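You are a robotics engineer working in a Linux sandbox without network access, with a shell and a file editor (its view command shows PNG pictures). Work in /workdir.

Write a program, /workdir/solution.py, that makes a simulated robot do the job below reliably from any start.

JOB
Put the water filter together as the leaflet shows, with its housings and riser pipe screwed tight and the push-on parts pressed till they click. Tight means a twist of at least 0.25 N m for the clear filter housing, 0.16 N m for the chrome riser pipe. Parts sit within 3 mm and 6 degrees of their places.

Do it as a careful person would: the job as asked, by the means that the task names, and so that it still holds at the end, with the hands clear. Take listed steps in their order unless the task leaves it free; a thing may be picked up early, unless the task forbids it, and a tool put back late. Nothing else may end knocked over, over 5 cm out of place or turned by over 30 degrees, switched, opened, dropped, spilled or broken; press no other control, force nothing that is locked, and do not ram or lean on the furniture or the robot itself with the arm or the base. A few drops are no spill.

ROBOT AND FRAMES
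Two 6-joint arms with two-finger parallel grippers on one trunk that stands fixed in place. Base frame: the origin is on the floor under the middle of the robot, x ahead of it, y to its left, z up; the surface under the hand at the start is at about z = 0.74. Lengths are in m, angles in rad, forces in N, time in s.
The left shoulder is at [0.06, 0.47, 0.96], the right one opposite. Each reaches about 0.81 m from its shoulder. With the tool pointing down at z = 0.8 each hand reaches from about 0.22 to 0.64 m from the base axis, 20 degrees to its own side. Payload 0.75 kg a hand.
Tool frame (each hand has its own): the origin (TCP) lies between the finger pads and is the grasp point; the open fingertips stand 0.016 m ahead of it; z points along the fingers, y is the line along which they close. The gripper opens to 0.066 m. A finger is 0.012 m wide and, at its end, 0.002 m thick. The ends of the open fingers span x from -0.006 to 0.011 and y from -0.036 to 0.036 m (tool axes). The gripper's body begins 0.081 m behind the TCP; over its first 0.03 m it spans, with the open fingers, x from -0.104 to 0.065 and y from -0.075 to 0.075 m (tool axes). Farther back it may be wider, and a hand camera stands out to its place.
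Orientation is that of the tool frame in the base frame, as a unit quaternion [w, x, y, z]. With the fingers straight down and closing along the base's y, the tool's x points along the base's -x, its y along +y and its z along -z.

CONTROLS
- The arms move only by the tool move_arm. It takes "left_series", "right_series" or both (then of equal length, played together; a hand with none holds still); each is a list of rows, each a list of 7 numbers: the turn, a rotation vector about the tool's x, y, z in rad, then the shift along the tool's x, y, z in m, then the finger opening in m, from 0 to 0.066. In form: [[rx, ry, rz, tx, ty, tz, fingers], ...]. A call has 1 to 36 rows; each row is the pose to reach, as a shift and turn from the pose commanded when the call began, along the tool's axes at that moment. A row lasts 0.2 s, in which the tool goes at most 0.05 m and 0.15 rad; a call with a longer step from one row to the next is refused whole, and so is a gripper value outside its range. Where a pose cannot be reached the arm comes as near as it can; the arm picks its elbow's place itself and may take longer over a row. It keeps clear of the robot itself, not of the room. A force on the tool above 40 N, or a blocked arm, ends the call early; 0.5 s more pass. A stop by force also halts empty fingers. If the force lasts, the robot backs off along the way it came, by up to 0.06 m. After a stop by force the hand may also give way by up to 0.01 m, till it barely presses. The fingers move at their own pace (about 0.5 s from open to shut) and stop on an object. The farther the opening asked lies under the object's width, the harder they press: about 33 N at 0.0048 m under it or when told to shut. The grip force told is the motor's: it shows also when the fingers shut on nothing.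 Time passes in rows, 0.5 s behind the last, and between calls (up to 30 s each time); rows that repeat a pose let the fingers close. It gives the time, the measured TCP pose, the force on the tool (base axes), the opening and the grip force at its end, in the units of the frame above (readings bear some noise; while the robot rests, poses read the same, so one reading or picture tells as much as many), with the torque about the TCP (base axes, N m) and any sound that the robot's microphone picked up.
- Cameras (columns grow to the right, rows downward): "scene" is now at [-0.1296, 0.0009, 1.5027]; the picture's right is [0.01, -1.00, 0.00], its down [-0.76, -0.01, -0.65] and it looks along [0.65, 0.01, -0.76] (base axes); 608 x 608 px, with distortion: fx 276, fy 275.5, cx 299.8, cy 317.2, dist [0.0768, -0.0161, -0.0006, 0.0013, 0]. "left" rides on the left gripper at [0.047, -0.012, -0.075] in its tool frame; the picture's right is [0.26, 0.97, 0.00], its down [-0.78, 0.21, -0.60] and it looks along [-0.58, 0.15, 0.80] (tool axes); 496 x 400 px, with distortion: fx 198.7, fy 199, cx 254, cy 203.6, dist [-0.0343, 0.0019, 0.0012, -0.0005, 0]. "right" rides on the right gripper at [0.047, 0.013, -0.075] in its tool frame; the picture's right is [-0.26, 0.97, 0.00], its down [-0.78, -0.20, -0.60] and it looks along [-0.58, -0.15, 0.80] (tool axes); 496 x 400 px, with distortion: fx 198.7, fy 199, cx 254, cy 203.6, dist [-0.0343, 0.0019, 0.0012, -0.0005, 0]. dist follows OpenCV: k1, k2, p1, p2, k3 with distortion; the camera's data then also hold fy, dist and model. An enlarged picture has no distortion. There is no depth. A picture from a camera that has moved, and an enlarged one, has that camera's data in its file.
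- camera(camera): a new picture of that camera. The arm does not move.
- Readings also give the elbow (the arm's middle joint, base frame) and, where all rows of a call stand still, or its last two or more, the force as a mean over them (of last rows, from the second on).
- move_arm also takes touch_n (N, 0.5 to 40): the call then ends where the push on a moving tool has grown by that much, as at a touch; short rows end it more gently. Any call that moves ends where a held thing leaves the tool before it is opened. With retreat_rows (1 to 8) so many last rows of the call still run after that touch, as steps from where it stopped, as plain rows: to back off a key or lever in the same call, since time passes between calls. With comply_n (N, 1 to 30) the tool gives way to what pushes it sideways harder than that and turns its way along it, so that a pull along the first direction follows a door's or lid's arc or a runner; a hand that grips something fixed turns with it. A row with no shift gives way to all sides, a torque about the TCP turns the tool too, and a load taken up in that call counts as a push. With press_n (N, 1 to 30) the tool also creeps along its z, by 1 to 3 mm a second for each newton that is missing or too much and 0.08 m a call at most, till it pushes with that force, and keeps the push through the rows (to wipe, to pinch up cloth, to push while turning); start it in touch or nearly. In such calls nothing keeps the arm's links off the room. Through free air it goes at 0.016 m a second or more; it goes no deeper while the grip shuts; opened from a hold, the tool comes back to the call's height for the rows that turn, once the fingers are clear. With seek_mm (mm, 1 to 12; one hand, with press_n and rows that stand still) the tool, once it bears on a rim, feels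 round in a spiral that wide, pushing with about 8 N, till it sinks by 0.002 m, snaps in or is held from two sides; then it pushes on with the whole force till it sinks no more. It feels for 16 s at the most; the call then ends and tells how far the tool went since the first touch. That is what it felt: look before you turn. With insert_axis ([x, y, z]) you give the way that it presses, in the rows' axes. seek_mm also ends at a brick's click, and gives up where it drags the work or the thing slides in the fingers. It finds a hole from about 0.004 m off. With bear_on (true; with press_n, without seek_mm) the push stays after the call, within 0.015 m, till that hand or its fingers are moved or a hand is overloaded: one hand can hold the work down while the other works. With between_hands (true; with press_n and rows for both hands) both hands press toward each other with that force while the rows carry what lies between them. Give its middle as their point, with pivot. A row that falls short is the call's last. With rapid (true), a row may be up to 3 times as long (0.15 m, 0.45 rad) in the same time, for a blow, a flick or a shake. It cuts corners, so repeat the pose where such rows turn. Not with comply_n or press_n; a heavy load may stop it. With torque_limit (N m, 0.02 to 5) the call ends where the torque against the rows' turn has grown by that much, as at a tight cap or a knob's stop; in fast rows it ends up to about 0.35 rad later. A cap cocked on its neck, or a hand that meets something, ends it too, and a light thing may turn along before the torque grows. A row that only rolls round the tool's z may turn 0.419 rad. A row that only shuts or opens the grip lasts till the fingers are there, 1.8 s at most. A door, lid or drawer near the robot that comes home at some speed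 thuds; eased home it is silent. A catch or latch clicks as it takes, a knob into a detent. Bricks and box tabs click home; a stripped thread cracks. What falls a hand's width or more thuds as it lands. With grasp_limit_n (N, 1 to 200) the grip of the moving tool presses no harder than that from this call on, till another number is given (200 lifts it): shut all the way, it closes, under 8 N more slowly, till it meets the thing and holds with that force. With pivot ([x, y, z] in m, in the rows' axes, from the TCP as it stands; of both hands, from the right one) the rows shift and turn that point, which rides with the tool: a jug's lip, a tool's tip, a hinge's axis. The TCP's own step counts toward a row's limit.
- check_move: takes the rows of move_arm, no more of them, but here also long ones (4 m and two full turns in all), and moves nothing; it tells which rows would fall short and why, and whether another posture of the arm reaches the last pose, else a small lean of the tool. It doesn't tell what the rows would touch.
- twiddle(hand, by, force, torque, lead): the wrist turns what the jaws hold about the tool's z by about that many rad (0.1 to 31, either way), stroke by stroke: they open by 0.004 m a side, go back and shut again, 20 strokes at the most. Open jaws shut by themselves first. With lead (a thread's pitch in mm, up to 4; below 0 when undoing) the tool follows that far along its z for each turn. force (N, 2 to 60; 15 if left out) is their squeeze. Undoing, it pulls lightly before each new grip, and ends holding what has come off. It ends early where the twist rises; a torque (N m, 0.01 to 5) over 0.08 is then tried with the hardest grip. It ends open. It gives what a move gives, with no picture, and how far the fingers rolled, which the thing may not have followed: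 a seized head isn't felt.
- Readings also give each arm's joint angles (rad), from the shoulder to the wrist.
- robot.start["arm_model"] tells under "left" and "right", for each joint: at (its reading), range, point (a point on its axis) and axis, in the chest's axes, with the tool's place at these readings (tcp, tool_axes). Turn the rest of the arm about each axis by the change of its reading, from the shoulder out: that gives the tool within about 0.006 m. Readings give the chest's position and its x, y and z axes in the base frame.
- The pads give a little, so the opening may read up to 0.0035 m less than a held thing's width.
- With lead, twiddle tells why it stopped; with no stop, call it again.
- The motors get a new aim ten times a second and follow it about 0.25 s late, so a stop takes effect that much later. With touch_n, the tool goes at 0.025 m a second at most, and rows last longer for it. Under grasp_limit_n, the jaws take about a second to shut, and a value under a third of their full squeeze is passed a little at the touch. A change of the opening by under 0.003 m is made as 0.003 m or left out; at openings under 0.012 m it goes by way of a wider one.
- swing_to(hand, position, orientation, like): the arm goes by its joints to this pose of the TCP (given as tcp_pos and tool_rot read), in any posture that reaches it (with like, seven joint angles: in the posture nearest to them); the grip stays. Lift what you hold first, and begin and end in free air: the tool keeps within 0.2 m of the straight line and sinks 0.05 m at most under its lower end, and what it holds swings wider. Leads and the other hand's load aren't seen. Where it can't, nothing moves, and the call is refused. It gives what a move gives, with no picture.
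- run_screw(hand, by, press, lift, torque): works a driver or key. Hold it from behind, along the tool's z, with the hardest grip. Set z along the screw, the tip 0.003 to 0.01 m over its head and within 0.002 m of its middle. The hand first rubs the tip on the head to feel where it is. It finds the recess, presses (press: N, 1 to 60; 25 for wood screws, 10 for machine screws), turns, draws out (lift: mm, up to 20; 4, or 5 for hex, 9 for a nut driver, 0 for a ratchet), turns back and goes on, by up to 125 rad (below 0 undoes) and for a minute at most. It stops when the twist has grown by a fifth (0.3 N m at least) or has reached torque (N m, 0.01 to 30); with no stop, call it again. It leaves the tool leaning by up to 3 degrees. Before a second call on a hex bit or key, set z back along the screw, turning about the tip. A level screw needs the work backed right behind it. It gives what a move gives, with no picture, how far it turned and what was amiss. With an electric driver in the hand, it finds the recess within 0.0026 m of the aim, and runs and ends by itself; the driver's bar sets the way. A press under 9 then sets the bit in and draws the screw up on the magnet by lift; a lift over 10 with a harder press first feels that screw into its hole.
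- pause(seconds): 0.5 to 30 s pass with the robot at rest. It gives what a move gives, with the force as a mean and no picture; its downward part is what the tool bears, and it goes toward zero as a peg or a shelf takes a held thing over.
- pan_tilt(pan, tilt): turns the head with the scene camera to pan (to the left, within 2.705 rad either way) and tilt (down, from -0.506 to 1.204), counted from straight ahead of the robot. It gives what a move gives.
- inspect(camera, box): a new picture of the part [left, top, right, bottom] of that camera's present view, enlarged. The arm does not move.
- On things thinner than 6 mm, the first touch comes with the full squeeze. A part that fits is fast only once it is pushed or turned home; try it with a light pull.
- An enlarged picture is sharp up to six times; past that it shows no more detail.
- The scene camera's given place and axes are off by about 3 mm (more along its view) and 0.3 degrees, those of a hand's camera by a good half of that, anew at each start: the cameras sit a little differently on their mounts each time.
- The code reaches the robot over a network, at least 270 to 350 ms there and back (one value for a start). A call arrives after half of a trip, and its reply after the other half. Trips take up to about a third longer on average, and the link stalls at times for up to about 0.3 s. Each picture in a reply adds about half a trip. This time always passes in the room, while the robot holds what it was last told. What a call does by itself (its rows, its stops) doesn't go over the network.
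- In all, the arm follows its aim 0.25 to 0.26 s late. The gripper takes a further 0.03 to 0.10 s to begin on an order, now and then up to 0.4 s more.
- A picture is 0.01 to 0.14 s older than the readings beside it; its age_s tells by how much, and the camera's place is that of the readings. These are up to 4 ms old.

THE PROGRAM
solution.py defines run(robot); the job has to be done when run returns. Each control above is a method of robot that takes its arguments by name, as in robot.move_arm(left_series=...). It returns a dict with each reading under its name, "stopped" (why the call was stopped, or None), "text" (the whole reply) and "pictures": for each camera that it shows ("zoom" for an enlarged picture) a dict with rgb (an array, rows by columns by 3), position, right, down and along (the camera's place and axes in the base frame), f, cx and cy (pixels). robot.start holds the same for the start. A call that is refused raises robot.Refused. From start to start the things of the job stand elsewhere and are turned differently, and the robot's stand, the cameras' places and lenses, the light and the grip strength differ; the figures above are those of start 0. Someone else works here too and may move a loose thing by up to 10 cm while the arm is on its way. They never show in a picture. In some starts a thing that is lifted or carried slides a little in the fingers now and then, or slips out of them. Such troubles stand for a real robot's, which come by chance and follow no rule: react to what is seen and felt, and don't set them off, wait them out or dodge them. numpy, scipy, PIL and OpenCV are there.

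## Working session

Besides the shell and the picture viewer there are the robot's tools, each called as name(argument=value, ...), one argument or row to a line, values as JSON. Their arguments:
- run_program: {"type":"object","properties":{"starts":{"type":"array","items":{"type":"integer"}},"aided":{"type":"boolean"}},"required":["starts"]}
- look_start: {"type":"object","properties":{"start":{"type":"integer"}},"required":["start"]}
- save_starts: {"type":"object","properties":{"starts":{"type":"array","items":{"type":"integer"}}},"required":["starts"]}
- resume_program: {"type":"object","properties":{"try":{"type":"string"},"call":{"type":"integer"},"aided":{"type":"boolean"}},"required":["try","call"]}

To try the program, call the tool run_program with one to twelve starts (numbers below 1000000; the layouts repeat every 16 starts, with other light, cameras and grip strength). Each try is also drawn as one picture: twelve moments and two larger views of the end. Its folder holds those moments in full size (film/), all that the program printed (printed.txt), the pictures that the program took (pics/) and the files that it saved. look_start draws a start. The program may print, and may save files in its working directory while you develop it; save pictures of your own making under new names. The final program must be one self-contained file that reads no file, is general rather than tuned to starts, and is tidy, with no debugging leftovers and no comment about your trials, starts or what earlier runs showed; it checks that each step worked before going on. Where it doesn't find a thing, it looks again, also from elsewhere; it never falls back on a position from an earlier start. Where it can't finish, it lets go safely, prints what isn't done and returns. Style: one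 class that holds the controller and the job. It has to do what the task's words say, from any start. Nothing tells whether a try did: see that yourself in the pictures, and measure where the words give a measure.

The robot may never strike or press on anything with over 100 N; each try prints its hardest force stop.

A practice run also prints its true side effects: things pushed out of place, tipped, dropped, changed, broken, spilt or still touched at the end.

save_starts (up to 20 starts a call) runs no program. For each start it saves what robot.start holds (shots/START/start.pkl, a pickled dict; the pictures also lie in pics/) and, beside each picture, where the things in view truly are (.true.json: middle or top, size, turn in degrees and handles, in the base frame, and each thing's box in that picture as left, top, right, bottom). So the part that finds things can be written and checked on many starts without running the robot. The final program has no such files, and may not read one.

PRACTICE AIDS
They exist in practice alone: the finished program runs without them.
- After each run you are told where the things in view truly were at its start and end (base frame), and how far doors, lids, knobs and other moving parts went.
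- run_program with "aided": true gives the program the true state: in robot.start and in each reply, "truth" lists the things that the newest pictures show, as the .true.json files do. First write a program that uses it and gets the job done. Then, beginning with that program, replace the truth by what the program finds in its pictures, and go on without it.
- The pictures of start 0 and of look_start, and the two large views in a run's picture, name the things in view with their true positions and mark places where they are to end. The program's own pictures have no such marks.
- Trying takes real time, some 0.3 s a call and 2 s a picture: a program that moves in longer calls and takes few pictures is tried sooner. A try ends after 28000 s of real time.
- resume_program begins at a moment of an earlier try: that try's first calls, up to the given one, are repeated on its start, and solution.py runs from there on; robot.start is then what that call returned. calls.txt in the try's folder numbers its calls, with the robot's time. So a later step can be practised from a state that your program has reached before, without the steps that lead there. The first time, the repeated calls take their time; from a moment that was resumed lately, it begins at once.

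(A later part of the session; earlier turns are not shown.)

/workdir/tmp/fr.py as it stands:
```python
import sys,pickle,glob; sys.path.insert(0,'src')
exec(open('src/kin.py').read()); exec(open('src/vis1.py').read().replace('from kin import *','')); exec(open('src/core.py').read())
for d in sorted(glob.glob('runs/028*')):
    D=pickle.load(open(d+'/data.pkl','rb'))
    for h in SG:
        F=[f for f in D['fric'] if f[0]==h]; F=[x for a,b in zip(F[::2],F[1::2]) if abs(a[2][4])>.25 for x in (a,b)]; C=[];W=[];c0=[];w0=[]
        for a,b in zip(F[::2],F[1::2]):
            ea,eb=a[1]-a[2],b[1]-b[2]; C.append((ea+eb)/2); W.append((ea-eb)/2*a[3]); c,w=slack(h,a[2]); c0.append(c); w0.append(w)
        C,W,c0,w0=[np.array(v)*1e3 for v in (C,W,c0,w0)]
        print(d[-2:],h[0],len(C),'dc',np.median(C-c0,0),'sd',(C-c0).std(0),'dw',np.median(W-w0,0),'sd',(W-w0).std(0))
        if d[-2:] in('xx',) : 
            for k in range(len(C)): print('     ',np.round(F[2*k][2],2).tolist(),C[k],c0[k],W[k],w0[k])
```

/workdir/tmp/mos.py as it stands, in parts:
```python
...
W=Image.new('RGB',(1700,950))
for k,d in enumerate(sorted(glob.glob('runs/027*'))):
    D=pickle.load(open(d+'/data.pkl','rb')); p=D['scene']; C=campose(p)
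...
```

run_program(
  starts=[20,21,22,23,24,25,26,27,28,29,30,31],
  aided=true,
)

```text
start 20: the program ran to its end; ended at 157 s after 100 calls; force stops 0; side effects: none; picture: runs/028_start20/film.png
truly, at the start (base frame, m): white filter base middle [0.535, -0.057, 0.764], turned -168.0 degrees; red seal ring middle [0.398, 0.327, 0.757], turned 90.0 degrees; white sediment cartridge middle [0.566, -0.345, 0.788], turned -151.0 degrees; red seal ring middle [0.398, 0.249, 0.757], turned 90.0 degrees; black carbon cartridge middle [0.608, -0.468, 0.788], turned -157.0 degrees; red seal ring middle [0.399, 0.171, 0.757], turned 90.0 degrees; green mineral cartridge middle [0.681, -0.245, 0.78], turned 32.0 degrees; clear filter housing middle [0.528, 0.328, 0.793], turned 90.0 degrees; clear filter housing middle [0.528, 0.25, 0.793], turned 90.0 degrees; clear filter housing middle [0.529, 0.172, 0.793], turned 90.0 degrees; chrome riser pipe middle [0.517, -0.285, 0.761], turned 74.0 degrees; chrome swivel spout middle [0.489, -0.456, 0.757], turned 164.0 degrees; blue tap knob middle [0.372, -0.392, 0.756], turned 168.0 degrees; orange hose connector middle [0.446, -0.384, 0.757], turned -71.0 degrees; green housing board middle [0.468, 0.249, 0.747], turned -90.0 degrees; beige cartridge board middle [0.49, -0.372, 0.751], turned -92.0 degrees
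truly, at the end (base frame, m): white filter base middle [0.535, -0.057, 0.764], turned -168.0 degrees; red seal ring middle [0.398, 0.327, 0.757], turned 90.0 degrees; white sediment cartridge middle [0.566, -0.345, 0.788], turned -151.0 degrees; red seal ring middle [0.398, 0.249, 0.757], turned 90.0 degrees; black carbon cartridge middle [0.608, -0.468, 0.788], turned -157.0 degrees; red seal ring middle [0.399, 0.171, 0.757], turned 90.0 degrees; green mineral cartridge middle [0.681, -0.245, 0.78], turned 32.0 degrees; clear filter housing middle [0.528, 0.328, 0.793], turned 90.0 degrees; clear filter housing middle [0.528, 0.25, 0.793], turned 90.0 degrees; clear filter housing middle [0.529, 0.172, 0.793], turned 90.0 degrees; chrome riser pipe middle [0.517, -0.285, 0.761], turned 74.0 degrees; chrome swivel spout middle [0.489, -0.456, 0.757], turned 164.0 degrees; blue tap knob middle [0.372, -0.392, 0.756], turned 168.0 degrees; orange hose connector middle [0.446, -0.384, 0.757], turned -71.0 degrees

start 21: the program ran to its end; ended at 176 s after 122 calls; force stops 0; side effects: none; picture: runs/028_start21/film.png
truly, at the start (base frame, m): white filter base middle [0.533, 0.02, 0.764], turned 172.0 degrees; red seal ring middle [0.41, 0.338, 0.757], turned 98.0 degrees; white sediment cartridge middle [0.794, -0.376, 0.78], turned -6.0 degrees; red seal ring middle [0.42, 0.261, 0.757], turned 98.0 degrees; black carbon cartridge middle [0.687, -0.308, 0.78], turned -133.0 degrees; red seal ring middle [0.43, 0.184, 0.757], turned 98.0 degrees; green mineral cartridge middle [0.674, -0.238, 0.78], turned -116.0 degrees; clear filter housing middle [0.516, 0.336, 0.774], turned -21.0 degrees; clear filter housing middle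 [0.549, 0.278, 0.793], turned 98.0 degrees; clear filter housing middle [0.559, 0.201, 0.793], turned 98.0 degrees; chrome riser pipe middle [0.526, -0.259, 0.759], turned -140.0 degrees; chrome swivel spout middle [0.356, -0.383, 0.757], turned 68.0 degrees; blue tap knob middle [0.417, -0.214, 0.756], turned 17.0 degrees; orange hose connector middle [0.375, -0.432, 0.76], turned -5.0 degrees; green housing board middle [0.489, 0.27, 0.747], turned -82.0 degrees
truly, at the end (base frame, m): white filter base middle [0.533, 0.02, 0.764], turned 172.0 degrees; red seal ring middle [0.41, 0.338, 0.757], turned 98.0 degrees; white sediment cartridge middle [0.794, -0.376, 0.78], turned -6.0 degrees; red seal ring middle [0.42, 0.261, 0.757], turned 98.0 degrees; black carbon cartridge middle [0.687, -0.308, 0.78], turned -133.0 degrees; red seal ring middle [0.43, 0.184, 0.757], turned 98.0 degrees; green mineral cartridge middle [0.674, -0.238, 0.78], turned -116.0 degrees; clear filter housing middle [0.516, 0.336, 0.774], turned -21.0 degrees; clear filter housing middle [0.549, 0.278, 0.793], turned 98.0 degrees; clear filter housing middle [0.559, 0.201, 0.793], turned 98.0 degrees; chrome riser pipe middle [0.526, -0.259, 0.759], turned -140.0 degrees; chrome swivel spout middle [0.356, -0.383, 0.757], turned 68.0 degrees; blue tap knob middle [0.417, -0.214, 0.756], turned 17.0 degrees; orange hose connector middle [0.375, -0.432, 0.76], turned -5.0 degrees

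start 22: the program ran to its end; ended at 177 s after 122 calls; force stops 0; side effects: none; picture: runs/028_start22/film.png
truly, at the start (base frame, m): white filter base middle [0.372, 0.029, 0.764], turned -112.0 degrees; red seal ring middle [0.299, 0.423, 0.757], turned 88.0 degrees; white sediment cartridge middle [0.485, -0.203, 0.788], turned 96.0 degrees; red seal ring middle [0.297, 0.345, 0.757], turned 88.0 degrees; black carbon cartridge middle [0.583, -0.177, 0.78], turned 4.0 degrees; red seal ring middle [0.294, 0.267, 0.757], turned 88.0 degrees; green mineral cartridge middle [0.508, -0.128, 0.78], turned -63.0 degrees; clear filter housing middle [0.429, 0.419, 0.793], turned 88.0 degrees; clear filter housing middle [0.427, 0.341, 0.793], turned 88.0 degrees; clear filter housing middle [0.424, 0.263, 0.793], turned 88.0 degrees; chrome riser pipe middle [0.328, -0.297, 0.759], turned 53.0 degrees; chrome swivel spout middle [0.383, -0.248, 0.757], turned -38.0 degrees; blue tap knob middle [0.375, -0.395, 0.756], turned 9.0 degrees; orange hose connector middle [0.399, -0.307, 0.757], turned 154.0 degrees; green housing board middle [0.367, 0.343, 0.747], turned -92.0 degrees; beige cartridge board middle [0.359, -0.293, 0.751], turned -89.0 degrees
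truly, at the end (base frame, m): white filter base middle [0.372, 0.029, 0.764], turned -112.0 degrees; red seal ring middle [0.299, 0.423, 0.757], turned 88.0 degrees; white sediment cartridge middle [0.485, -0.203, 0.788], turned 96.0 degrees; red seal ring middle [0.297, 0.345, 0.757], turned 88.0 degrees; black carbon cartridge middle [0.583, -0.177, 0.78], turned 4.0 degrees; red seal ring middle [0.294, 0.267, 0.757], turned 88.0 degrees; green mineral cartridge middle [0.508, -0.128, 0.78], turned -63.0 degrees; clear filter housing middle [0.429, 0.419, 0.793], turned 88.0 degrees; clear filter housing middle [0.427, 0.341, 0.793], turned 88.0 degrees; clear filter housing middle [0.424, 0.263, 0.793], turned 88.0 degrees; chrome riser pipe middle [0.328, -0.297, 0.759], turned 53.0 degrees; chrome swivel spout middle [0.383, -0.248, 0.757], turned -38.0 degrees; blue tap knob middle [0.375, -0.395, 0.756], turned 9.0 degrees; orange hose connector middle [0.399, -0.307, 0.757], turned 154.0 degrees

start 23: the program ran to its end; ended at 180 s after 124 calls; force stops 0; side effects: none; picture: runs/028_start23/film.png
truly, at the start (base frame, m): white filter base middle [0.488, 0.139, 0.764], turned -174.0 degrees; red seal ring middle [0.355, 0.446, 0.757], turned 85.0 degrees; white sediment cartridge middle [0.712, -0.298, 0.78], turned 47.0 degrees; red seal ring middle [0.349, 0.369, 0.757], turned 85.0 degrees; black carbon cartridge middle [0.567, -0.366, 0.788], turned 8.0 degrees; red seal ring middle [0.343, 0.291, 0.757], turned 85.0 degrees; green mineral cartridge middle [0.641, -0.265, 0.78], turned -38.0 degrees; clear filter housing middle [0.485, 0.436, 0.793], turned 85.0 degrees; clear filter housing middle [0.479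, 0.358, 0.793], turned 85.0 degrees; clear filter housing middle [0.472, 0.28, 0.793], turned 85.0 degrees; chrome riser pipe middle [0.461, -0.299, 0.759], turned -98.0 degrees; chrome swivel spout middle [0.405, -0.325, 0.757], turned 104.0 degrees; blue tap knob middle [0.337, -0.388, 0.756], turned 83.0 degrees; orange hose connector middle [0.442, -0.214, 0.757], turned 117.0 degrees; green housing board middle [0.419, 0.363, 0.747], turned -95.0 degrees; beige cartridge board middle [0.434, -0.301, 0.751], turned -86.0 degrees
truly, at the end (base frame, m): white filter base middle [0.488, 0.139, 0.764], turned -174.0 degrees; red seal ring middle [0.355, 0.446, 0.757], turned 85.0 degrees; white sediment cartridge middle [0.712, -0.298, 0.78], turned 47.0 degrees; red seal ring middle [0.349, 0.369, 0.757], turned 85.0 degrees; black carbon cartridge middle [0.567, -0.366, 0.788], turned 8.0 degrees; red seal ring middle [0.343, 0.291, 0.757], turned 85.0 degrees; green mineral cartridge middle [0.641, -0.265, 0.78], turned -38.0 degrees; clear filter housing middle [0.485, 0.436, 0.793], turned 85.0 degrees; clear filter housing middle [0.479, 0.358, 0.793], turned 85.0 degrees; clear filter housing middle [0.472, 0.28, 0.793], turned 85.0 degrees; chrome riser pipe middle [0.461, -0.299, 0.759], turned -98.0 degrees; chrome swivel spout middle [0.405, -0.325, 0.757], turned 104.0 degrees; blue tap knob middle [0.337, -0.388, 0.756], turned 83.0 degrees; orange hose connector middle [0.442, -0.214, 0.757], turned 117.0 degrees

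start 24: the program ran to its end; ended at 185 s after 128 calls; force stops 0; side effects: none; picture: runs/028_start24/film.png
truly, at the start (base frame, m): white filter base middle [0.48, -0.066, 0.764], turned 160.0 degrees; red seal ring middle [0.38, 0.377, 0.757], turned 82.0 degrees; white sediment cartridge middle [0.704, -0.374, 0.78], turned 69.0 degrees; red seal ring middle [0.369, 0.3, 0.757], turned 82.0 degrees; black carbon cartridge middle [0.629, -0.218, 0.78], turned -23.0 degrees; red seal ring middle [0.359, 0.223, 0.757], turned 82.0 degrees; green mineral cartridge middle [0.654, -0.293, 0.754], turned 95.0 degrees; clear filter housing middle [0.509, 0.36, 0.793], turned 82.0 degrees; clear filter housing middle [0.452, 0.294, 0.774], turned 1.0 degrees; clear filter housing middle [0.487, 0.205, 0.793], turned 82.0 degrees; chrome riser pipe middle [0.476, -0.257, 0.759], turned -146.0 degrees; chrome swivel spout middle [0.404, -0.383, 0.757], turned 97.0 degrees; blue tap knob middle [0.362, -0.278, 0.756], turned 11.0 degrees; orange hose connector middle [0.317, -0.401, 0.757], turned 137.0 degrees; green housing board middle [0.439, 0.291, 0.747], turned -98.0 degrees; beige cartridge board middle [0.445, -0.325, 0.751], turned -90.0 degrees
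truly, at the end (base frame, m): white filter base middle [0.48, -0.066, 0.764], turned 160.0 degrees; red seal ring middle [0.38, 0.377, 0.757], turned 82.0 degrees; white sediment cartridge middle [0.704, -0.374, 0.78], turned 69.0 degrees; red seal ring middle [0.369, 0.3, 0.757], turned 82.0 degrees; black carbon cartridge middle [0.629, -0.218, 0.78], turned -23.0 degrees; red seal ring middle [0.359, 0.223, 0.757], turned 82.0 degrees; green mineral cartridge middle [0.654, -0.293, 0.754], turned 95.0 degrees; clear filter housing middle [0.509, 0.36, 0.793], turned 82.0 degrees; clear filter housing middle [0.452, 0.294, 0.774], turned 1.0 degrees; clear filter housing middle [0.487, 0.205, 0.793], turned 82.0 degrees; chrome riser pipe middle [0.476, -0.257, 0.759], turned -146.0 degrees; chrome swivel spout middle [0.404, -0.383, 0.757], turned 97.0 degrees; blue tap knob middle [0.362, -0.278, 0.756], turned 11.0 degrees; orange hose connector middle [0.317, -0.401, 0.757], turned 137.0 degrees

start 25: the program ran to its end; ended at 159 s after 104 calls; force stops 0; side effects: none; picture: runs/028_start25/film.png
truly, at the start (base frame, m): white filter base middle [0.447, -0.037, 0.764], turned -23.0 degrees; red seal ring middle [0.375, 0.36, 0.757], turned 83.0 degrees; white sediment cartridge middle [0.644, -0.259, 0.78], turned 7.0 degrees; red seal ring middle [0.366, 0.283, 0.757], turned 83.0 degrees; black carbon cartridge middle [0.525, -0.291, 0.788], turned 69.0 degrees; red seal ring middle [0.356, 0.206, 0.757], turned 83.0 degrees; green mineral cartridge middle [0.669, -0.354, 0.78], turned 101.0 degrees; clear filter housing middle [0.504, 0.344, 0.793], turned 83.0 degrees; clear filter housing middle [0.494, 0.267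, 0.793], turned 83.0 degrees; clear filter housing middle [0.485, 0.189, 0.793], turned 83.0 degrees; chrome riser pipe middle [0.533, -0.421, 0.76], turned -132.0 degrees; chrome swivel spout middle [0.337, -0.405, 0.757], turned -173.0 degrees; blue tap knob middle [0.461, -0.383, 0.756], turned 17.0 degrees; orange hose connector middle [0.372, -0.256, 0.757], turned 50.0 degrees; beige cartridge board middle [0.431, -0.317, 0.751], turned -91.0 degrees; green housing board middle [0.435, 0.274, 0.747], turned -97.0 degrees
truly, at the end (base frame, m): white filter base middle [0.447, -0.037, 0.764], turned -23.0 degrees; red seal ring middle [0.375, 0.36, 0.757], turned 83.0 degrees; white sediment cartridge middle [0.644, -0.259, 0.78], turned 7.0 degrees; red seal ring middle [0.366, 0.283, 0.757], turned 83.0 degrees; black carbon cartridge middle [0.525, -0.291, 0.788], turned 69.0 degrees; red seal ring middle [0.356, 0.206, 0.757], turned 83.0 degrees; green mineral cartridge middle [0.669, -0.354, 0.78], turned 101.0 degrees; clear filter housing middle [0.504, 0.344, 0.793], turned 83.0 degrees; clear filter housing middle [0.494, 0.267, 0.793], turned 83.0 degrees; clear filter housing middle [0.485, 0.189, 0.793], turned 83.0 degrees; chrome riser pipe middle [0.533, -0.421, 0.76], turned -132.0 degrees; chrome swivel spout middle [0.337, -0.405, 0.757], turned -173.0 degrees; blue tap knob middle [0.461, -0.383, 0.756], turned 17.0 degrees; orange hose connector middle [0.372, -0.256, 0.757], turned 50.0 degrees

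start 26: the program ran to its end; ended at 161 s after 110 calls; force stops 0; side effects: none; picture: runs/028_start26/film.png
truly, at the start (base frame, m): white filter base middle [0.462, 0.039, 0.764], turned 23.0 degrees; red seal ring middle [0.361, 0.455, 0.757], turned 91.0 degrees; white sediment cartridge middle [0.646, -0.173, 0.78], turned 114.0 degrees; red seal ring middle [0.362, 0.377, 0.757], turned 91.0 degrees; black carbon cartridge middle [0.534, -0.128, 0.78], turned -10.0 degrees; red seal ring middle [0.364, 0.299, 0.757], turned 91.0 degrees; green mineral cartridge middle [0.54, -0.208, 0.788], turned 108.0 degrees; clear filter housing middle [0.451, 0.451, 0.774], turned -179.0 degrees; clear filter housing middle [0.462, 0.379, 0.774], turned 163.0 degrees; clear filter housing middle [0.494, 0.301, 0.793], turned 91.0 degrees; chrome riser pipe middle [0.316, -0.314, 0.759], turned -11.0 degrees; chrome swivel spout middle [0.318, -0.409, 0.757], turned -39.0 degrees; blue tap knob middle [0.392, -0.339, 0.756], turned -38.0 degrees; orange hose connector middle [0.319, -0.196, 0.76], turned -174.0 degrees; green housing board middle [0.432, 0.378, 0.747], turned -89.0 degrees; beige cartridge board middle [0.422, -0.311, 0.751], turned -89.0 degrees
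truly, at the end (base frame, m): white filter base middle [0.462, 0.039, 0.764], turned 23.0 degrees; red seal ring middle [0.361, 0.455, 0.757], turned 91.0 degrees; white sediment cartridge middle [0.646, -0.173, 0.78], turned 114.0 degrees; red seal ring middle [0.362, 0.377, 0.757], turned 91.0 degrees; black carbon cartridge middle [0.534, -0.128, 0.78], turned -10.0 degrees; red seal ring middle [0.364, 0.299, 0.757], turned 91.0 degrees; green mineral cartridge middle [0.54, -0.208, 0.788], turned 108.0 degrees; clear filter housing middle [0.451, 0.451, 0.774], turned -179.0 degrees; clear filter housing middle [0.462, 0.379, 0.774], turned 163.0 degrees; clear filter housing middle [0.494, 0.301, 0.793], turned 91.0 degrees; chrome riser pipe middle [0.316, -0.314, 0.759], turned -11.0 degrees; chrome swivel spout middle [0.318, -0.409, 0.757], turned -39.0 degrees; blue tap knob middle [0.392, -0.339, 0.756], turned -38.0 degrees; orange hose connector middle [0.319, -0.196, 0.76], turned -174.0 degrees

start 27: the program ran to its end; ended at 156 s after 106 calls; force stops 0; side effects: none; picture: runs/028_start27/film.png
truly, at the start (base frame, m): white filter base middle [0.475, 0.081, 0.764], turned -134.0 degrees; red seal ring middle [0.37, 0.479, 0.757], turned 88.0 degrees; white sediment cartridge middle [0.522, -0.192, 0.788], turned 70.0 degrees; red seal ring middle [0.368, 0.401, 0.757], turned 88.0 degrees; black carbon cartridge middle [0.52, -0.305, 0.788], turned -75.0 degrees; red seal ring middle [0.365, 0.323, 0.757], turned 87.0 degrees; green mineral cartridge middle [0.676, -0.268, 0.78], turned 105.0 degrees; clear filter housing middle [0.5, 0.475, 0.793], turned 88.0 degrees; clear filter housing middle [0.498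, 0.397, 0.793], turned 88.0 degrees; clear filter housing middle [0.445, 0.338, 0.774], turned 136.0 degrees; chrome riser pipe middle [0.35, -0.314, 0.759], turned -174.0 degrees; chrome swivel spout middle [0.345, -0.22, 0.757], turned -35.0 degrees; blue tap knob middle [0.444, -0.241, 0.756], turned -41.0 degrees; orange hose connector middle [0.533, -0.355, 0.76], turned -9.0 degrees; beige cartridge board middle [0.439, -0.242, 0.751], turned -87.0 degrees; green housing board middle [0.438, 0.399, 0.747], turned -92.0 degrees
truly, at the end (base frame, m): white filter base middle [0.475, 0.081, 0.764], turned -134.0 degrees; red seal ring middle [0.37, 0.479, 0.757], turned 88.0 degrees; white sediment cartridge middle [0.522, -0.192, 0.788], turned 70.0 degrees; red seal ring middle [0.368, 0.401, 0.757], turned 88.0 degrees; black carbon cartridge middle [0.52, -0.305, 0.788], turned -75.0 degrees; red seal ring middle [0.365, 0.323, 0.757], turned 87.0 degrees; green mineral cartridge middle [0.676, -0.268, 0.78], turned 105.0 degrees; clear filter housing middle [0.5, 0.475, 0.793], turned 88.0 degrees; clear filter housing middle [0.498, 0.397, 0.793], turned 88.0 degrees; clear filter housing middle [0.445, 0.338, 0.774], turned 136.0 degrees; chrome riser pipe middle [0.35, -0.314, 0.759], turned -174.0 degrees; chrome swivel spout middle [0.345, -0.22, 0.757], turned -35.0 degrees; blue tap knob middle [0.444, -0.241, 0.756], turned -41.0 degrees; orange hose connector middle [0.533, -0.355, 0.76], turned -9.0 degrees; green housing board middle [0.438, 0.399, 0.747], turned -92.0 degrees

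start 28: the program ran to its end; ended at 184 s after 116 calls; force stops 0; side effects: none; picture: runs/028_start28/film.png
truly, at the start (base frame, m): white filter base middle [0.476, -0.03, 0.764], turned 163.0 degrees; red seal ring middle [0.35, 0.333, 0.757], turned 100.0 degrees; white sediment cartridge middle [0.692, -0.312, 0.78], turned -151.0 degrees; red seal ring middle [0.364, 0.256, 0.757], turned 100.0 degrees; black carbon cartridge middle [0.541, -0.25, 0.788], turned 48.0 degrees; red seal ring middle [0.378, 0.179, 0.757], turned 100.0 degrees; green mineral cartridge middle [0.648, -0.245, 0.78], turned 109.0 degrees; clear filter housing middle [0.478, 0.355, 0.793], turned 100.0 degrees; clear filter housing middle [0.492, 0.279, 0.793], turned 100.0 degrees; clear filter housing middle [0.471, 0.2, 0.774], turned 150.0 degrees; chrome riser pipe middle [0.316, -0.272, 0.759], turned -55.0 degrees; chrome swivel spout middle [0.46, -0.366, 0.757], turned 81.0 degrees; blue tap knob middle [0.37, -0.215, 0.756], turned -42.0 degrees; orange hose connector middle [0.457, -0.427, 0.76], turned -57.0 degrees; beige cartridge board middle [0.415, -0.31, 0.751], turned -87.0 degrees; green housing board middle [0.433, 0.268, 0.747], turned -80.0 degrees
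truly, at the end (base frame, m): white filter base middle [0.476, -0.03, 0.764], turned 163.0 degrees; red seal ring middle [0.35, 0.333, 0.757], turned 100.0 degrees; white sediment cartridge middle [0.692, -0.312, 0.78], turned -151.0 degrees; red seal ring middle [0.364, 0.256, 0.757], turned 100.0 degrees; black carbon cartridge middle [0.541, -0.25, 0.788], turned 48.0 degrees; red seal ring middle [0.378, 0.179, 0.757], turned 100.0 degrees; green mineral cartridge middle [0.648, -0.245, 0.78], turned 109.0 degrees; clear filter housing middle [0.478, 0.355, 0.793], turned 100.0 degrees; clear filter housing middle [0.492, 0.279, 0.793], turned 100.0 degrees; clear filter housing middle [0.471, 0.2, 0.774], turned 150.0 degrees; chrome riser pipe middle [0.316, -0.272, 0.759], turned -55.0 degrees; chrome swivel spout middle [0.46, -0.366, 0.757], turned 81.0 degrees; blue tap knob middle [0.37, -0.215, 0.756], turned -42.0 degrees; orange hose connector middle [0.457, -0.427, 0.76], turned -57.0 degrees

start 29: the program ran to its end; ended at 171 s after 116 calls; force stops 0; side effects: none; picture: runs/028_start29/film.png
truly, at the start (base frame, m): white filter base middle [0.437, 0.008, 0.764], turned 147.0 degrees; red seal ring middle [0.365, 0.362, 0.757], turned 95.0 degrees; white sediment cartridge middle [0.741, -0.303, 0.78], turned -41.0 degrees; red seal ring middle [0.371, 0.284, 0.757], turned 95.0 degrees; black carbon cartridge middle [0.522, -0.293, 0.788], turned 120.0 degrees; red seal ring middle [0.377, 0.206, 0.757], turned 95.0 degrees; green mineral cartridge middle [0.561, -0.211, 0.788], turned -80.0 degrees; clear filter housing middle [0.471, 0.369, 0.774], turned -46.0 degrees; clear filter housing middle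 [0.5, 0.294, 0.793], turned 95.0 degrees; clear filter housing middle [0.507, 0.217, 0.793], turned 95.0 degrees; chrome riser pipe middle [0.553, -0.387, 0.759], turned -41.0 degrees; chrome swivel spout middle [0.417, -0.347, 0.757], turned 138.0 degrees; blue tap knob middle [0.391, -0.215, 0.756], turned -137.0 degrees; orange hose connector middle [0.332, -0.145, 0.749], turned 103.0 degrees; beige cartridge board middle [0.437, -0.279, 0.751], turned -90.0 degrees; green housing board middle [0.441, 0.289, 0.747], turned -85.0 degrees
truly, at the end (base frame, m): white filter base middle [0.437, 0.008, 0.764], turned 147.0 degrees; red seal ring middle [0.365, 0.362, 0.757], turned 95.0 degrees; white sediment cartridge middle [0.741, -0.303, 0.78], turned -41.0 degrees; red seal ring middle [0.371, 0.284, 0.757], turned 95.0 degrees; black carbon cartridge middle [0.522, -0.293, 0.788], turned 120.0 degrees; red seal ring middle [0.377, 0.206, 0.757], turned 95.0 degrees; green mineral cartridge middle [0.561, -0.211, 0.788], turned -80.0 degrees; clear filter housing middle [0.471, 0.369, 0.774], turned -46.0 degrees; clear filter housing middle [0.439, 0.268, 0.793], turned 94.0 degrees; clear filter housing middle [0.507, 0.217, 0.793], turned 95.0 degrees; chrome riser pipe middle [0.553, -0.387, 0.759], turned -41.0 degrees; chrome swivel spout middle [0.417, -0.347, 0.757], turned 138.0 degrees; blue tap knob middle [0.391, -0.215, 0.756], turned -137.0 degrees; orange hose connector middle [0.332, -0.145, 0.749], turned 103.0 degrees

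start 30: the program ran to its end; ended at 178 s after 128 calls; force stops 0; side effects: none; picture: runs/028_start30/film.png
truly, at the start (base frame, m): white filter base middle [0.441, -0.03, 0.764], turned 170.0 degrees; red seal ring middle [0.331, 0.45, 0.757], turned 79.0 degrees; white sediment cartridge middle [0.562, -0.15, 0.78], turned -37.0 degrees; red seal ring middle [0.317, 0.374, 0.757], turned 79.0 degrees; black carbon cartridge middle [0.585, -0.208, 0.78], turned 54.0 degrees; red seal ring middle [0.303, 0.297, 0.757], turned 79.0 degrees; green mineral cartridge middle [0.513, -0.274, 0.788], turned 108.0 degrees; clear filter housing middle [0.418, 0.416, 0.774], turned -123.0 degrees; clear filter housing middle [0.445, 0.35, 0.793], turned 79.0 degrees; clear filter housing middle [0.431, 0.273, 0.793], turned 79.0 degrees; chrome riser pipe middle [0.43, -0.269, 0.759], turned -32.0 degrees; chrome swivel spout middle [0.436, -0.352, 0.757], turned 174.0 degrees; blue tap knob middle [0.423, -0.398, 0.756], turned -81.0 degrees; orange hose connector middle [0.318, -0.291, 0.757], turned 44.0 degrees; beige cartridge board middle [0.388, -0.309, 0.751], turned -90.0 degrees; green housing board middle [0.386, 0.361, 0.747], turned -101.0 degrees
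truly, at the end (base frame, m): white filter base middle [0.441, -0.03, 0.764], turned 170.0 degrees; red seal ring middle [0.331, 0.45, 0.757], turned 79.0 degrees; white sediment cartridge middle [0.562, -0.15, 0.78], turned -37.0 degrees; red seal ring middle [0.317, 0.374, 0.757], turned 79.0 degrees; black carbon cartridge middle [0.585, -0.208, 0.78], turned 54.0 degrees; red seal ring middle [0.303, 0.297, 0.757], turned 79.0 degrees; green mineral cartridge middle [0.513, -0.274, 0.788], turned 108.0 degrees; clear filter housing middle [0.418, 0.416, 0.774], turned -123.0 degrees; clear filter housing middle [0.445, 0.35, 0.793], turned 79.0 degrees; clear filter housing middle [0.431, 0.273, 0.793], turned 79.0 degrees; chrome riser pipe middle [0.43, -0.269, 0.759], turned -32.0 degrees; chrome swivel spout middle [0.436, -0.352, 0.757], turned 174.0 degrees; blue tap knob middle [0.423, -0.398, 0.756], turned -81.0 degrees; orange hose connector middle [0.318, -0.291, 0.757], turned 44.0 degrees; green housing board middle [0.386, 0.361, 0.747], turned -101.0 degrees

start 31: the program ran to its end; ended at 192 s after 128 calls; force stops 0; side effects: none; picture: runs/028_start31/film.png
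truly, at the start (base frame, m): white filter base middle [0.454, 0.082, 0.764], turned 76.0 degrees; red seal ring middle [0.375, 0.463, 0.757], turned 90.0 degrees; white sediment cartridge middle [0.622, -0.123, 0.78], turned -87.0 degrees; red seal ring middle [0.375, 0.385, 0.757], turned 90.0 degrees; black carbon cartridge middle [0.536, -0.289, 0.788], turned 83.0 degrees; red seal ring middle [0.375, 0.307, 0.757], turned 90.0 degrees; green mineral cartridge middle [0.723, -0.221, 0.78], turned -40.0 degrees; clear filter housing middle [0.505, 0.463, 0.793], turned 90.0 degrees; clear filter housing middle [0.466, 0.39, 0.774], turned 57.0 degrees; clear filter housing middle [0.505, 0.307, 0.793], turned 90.0 degrees; chrome riser pipe middle [0.474, -0.168, 0.759], turned -131.0 degrees; chrome swivel spout middle [0.323, -0.32, 0.758], turned 86.0 degrees; blue tap knob middle [0.38, -0.259, 0.756], turned 56.0 degrees; orange hose connector middle [0.437, -0.286, 0.757], turned 143.0 degrees; green housing board middle [0.445, 0.385, 0.747], turned -90.0 degrees; beige cartridge board middle [0.43, -0.23, 0.751], turned -94.0 degrees
truly, at the end (base frame, m): white filter base middle [0.454, 0.082, 0.764], turned 76.0 degrees; red seal ring middle [0.375, 0.463, 0.757], turned 90.0 degrees; white sediment cartridge middle [0.622, -0.123, 0.78], turned -87.0 degrees; red seal ring middle [0.375, 0.385, 0.757], turned 90.0 degrees; black carbon cartridge middle [0.536, -0.289, 0.788], turned 83.0 degrees; red seal ring middle [0.375, 0.307, 0.757], turned 90.0 degrees; green mineral cartridge middle [0.723, -0.221, 0.78], turned -40.0 degrees; clear filter housing middle [0.505, 0.463, 0.793], turned 90.0 degrees; clear filter housing middle [0.466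, 0.39, 0.774], turned 57.0 degrees; clear filter housing middle [0.505, 0.307, 0.793], turned 90.0 degrees; chrome riser pipe middle [0.474, -0.168, 0.759], turned -131.0 degrees; chrome swivel spout middle [0.323, -0.32, 0.758], turned 86.0 degrees; blue tap knob middle [0.38, -0.259, 0.756], turned 56.0 degrees; orange hose connector middle [0.437, -0.286, 0.757], turned 143.0 degrees
```

```bash
cd /workdir; sed -i "s/runs\/027\*/runs\/028*/; s/in('19',)/in('xx',)/" tmp/fr.py; sed -i "s/F=\[f for f in D\['fric'\] if f\[0\]==h\]/F=[f for f in D['fric'] if f[0]==h]; F=[x for a,b in zip(F[::2],F[1::2]) if abs(a[2][4])>.25 for x in (a,b)]/" tmp/fr.py; python3 tmp/fr.py | head -12; free -g | head -2; df -h /workdir | tail -1
```

```text
20 l 7 dc [ 0.3 -0.8  0.1  0.8 -0.7  1.5] sd [1.9 1.9 3.9 3.3 4.5 4.3] dw [-1.7 -0.1  1.8 -0.6 -1.6 -0.2] sd [1.8 1.5 2.6 2.1 2.4 2.2]
20 r 7 dc [-0.4  1.3  0.2  2.5  1.4  0.2] sd [1.  1.7 1.4 1.2 2.2 2.8] dw [-0.3 -1.2  1.5 -1.2 -0.5 -1.7] sd [1.  2.1 3.1 2.2 1.7 1.3]
21 l 10 dc [ 0.9  0.2 -0.  -3.1 -0.2  3.1] sd [1.7 2.4 3.  3.5 2.2 5.2] dw [-1.   0.3  1.7 -1.7 -1.1  0.3] sd [1.5 1.5 2.4 3.4 2.3 4.2]
21 r 8 dc [ 1.4  0.5  0.8 -0.2  1.   1.2] sd [1.5 3.8 3.7 2.4 2.7 2.4] dw [-2.   1.5  0.9  0.8 -1.4  1.9] sd [2.5 3.5 6.3 1.  4.4 2.4]
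22 l 10 dc [-1.  -4.1  1.  -1.7  2.3  0.6] sd [3.6 4.1 2.9 8.8 4.4 9.6] dw [ 0.9 -0.9 -1.4  2.  -0.4 -3.9] sd [3.4 2.9 2.  7.6 2.9 8. ]
22 r 10 dc [-0.9 -0.3 -0.5 -0.1  0.2 -0.3] sd [1.9 3.6 6.  5.  6.1 5.8] dw [-1.4 -0.8 -0.3  0.5  2.8 -0.4] sd [2.4 2.2 3.7 3.3 2.2 3.4]
23 l 10 dc [-1.2 -0.9 -0.3  1.4  2.4 -0.2] sd [2.7 3.8 4.3 4.6 3.5 6.2] dw [ 1.3 -0.4  0.1 -1.6 -1.9 -0.7] sd [1.4 1.8 3.  4.7 2.9 4.9]
23 r 10 dc [-0.8  0.1 -1.   0.7  1.8 -0.6] sd [3.  3.5 5.9 4.9 4.9 6.9] dw [-1.2  0.   0.4 -2.1 -3.6  1.2] sd [1.4 2.9 4.6 3.9 2.8 3.7]
24 l 8 dc [ 0.  -1.   1.  -1.2  0.3 -0.1] sd [1.8 4.3 5.7 2.8 2.8 4.1] dw [-0.9  1.6 -0.6  0.5 -1.9 -0.5] sd [1.8 2.4 4.4 2.3 3.5 3.4]
24 r 12 dc [ 0.6 -0.9  1.  -1.  -1.8  1. ] sd [1.6 2.8 2.9 3.4 4.3 3.9] dw [-0.6 -0.2  0.1 -1.7 -0.9  0.4] sd [1.6 2.9 2.9 5.  2.1 3.3]
25 l 8 dc [-0.5  0.2 -0.7  1.2  0.6  0.1] sd [1.5 1.7 3.2 6.2 2.6 7.5] dw [-0.9 -0.3  0.7 -0.1 -1.   0.7] sd [1.9 1.1 2.5 2.4 2.5 2.5]
25 r 8 dc [-0.7  0.5 -1.4 -0.1  3.6 -1. ] sd [2.3 2.4 1.1 3.3 2.4 4.5] dw [-0.   0.3  0.4  0.2  1.5 -0.1] sd [1.4 1.3 1.3 3.4 1.9 5.2]
               total        used        free      shared  buff/cache   available
Mem:               3           0           3           0           0           3
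/dev/vda        252G  3.0G   79G   4% /
```

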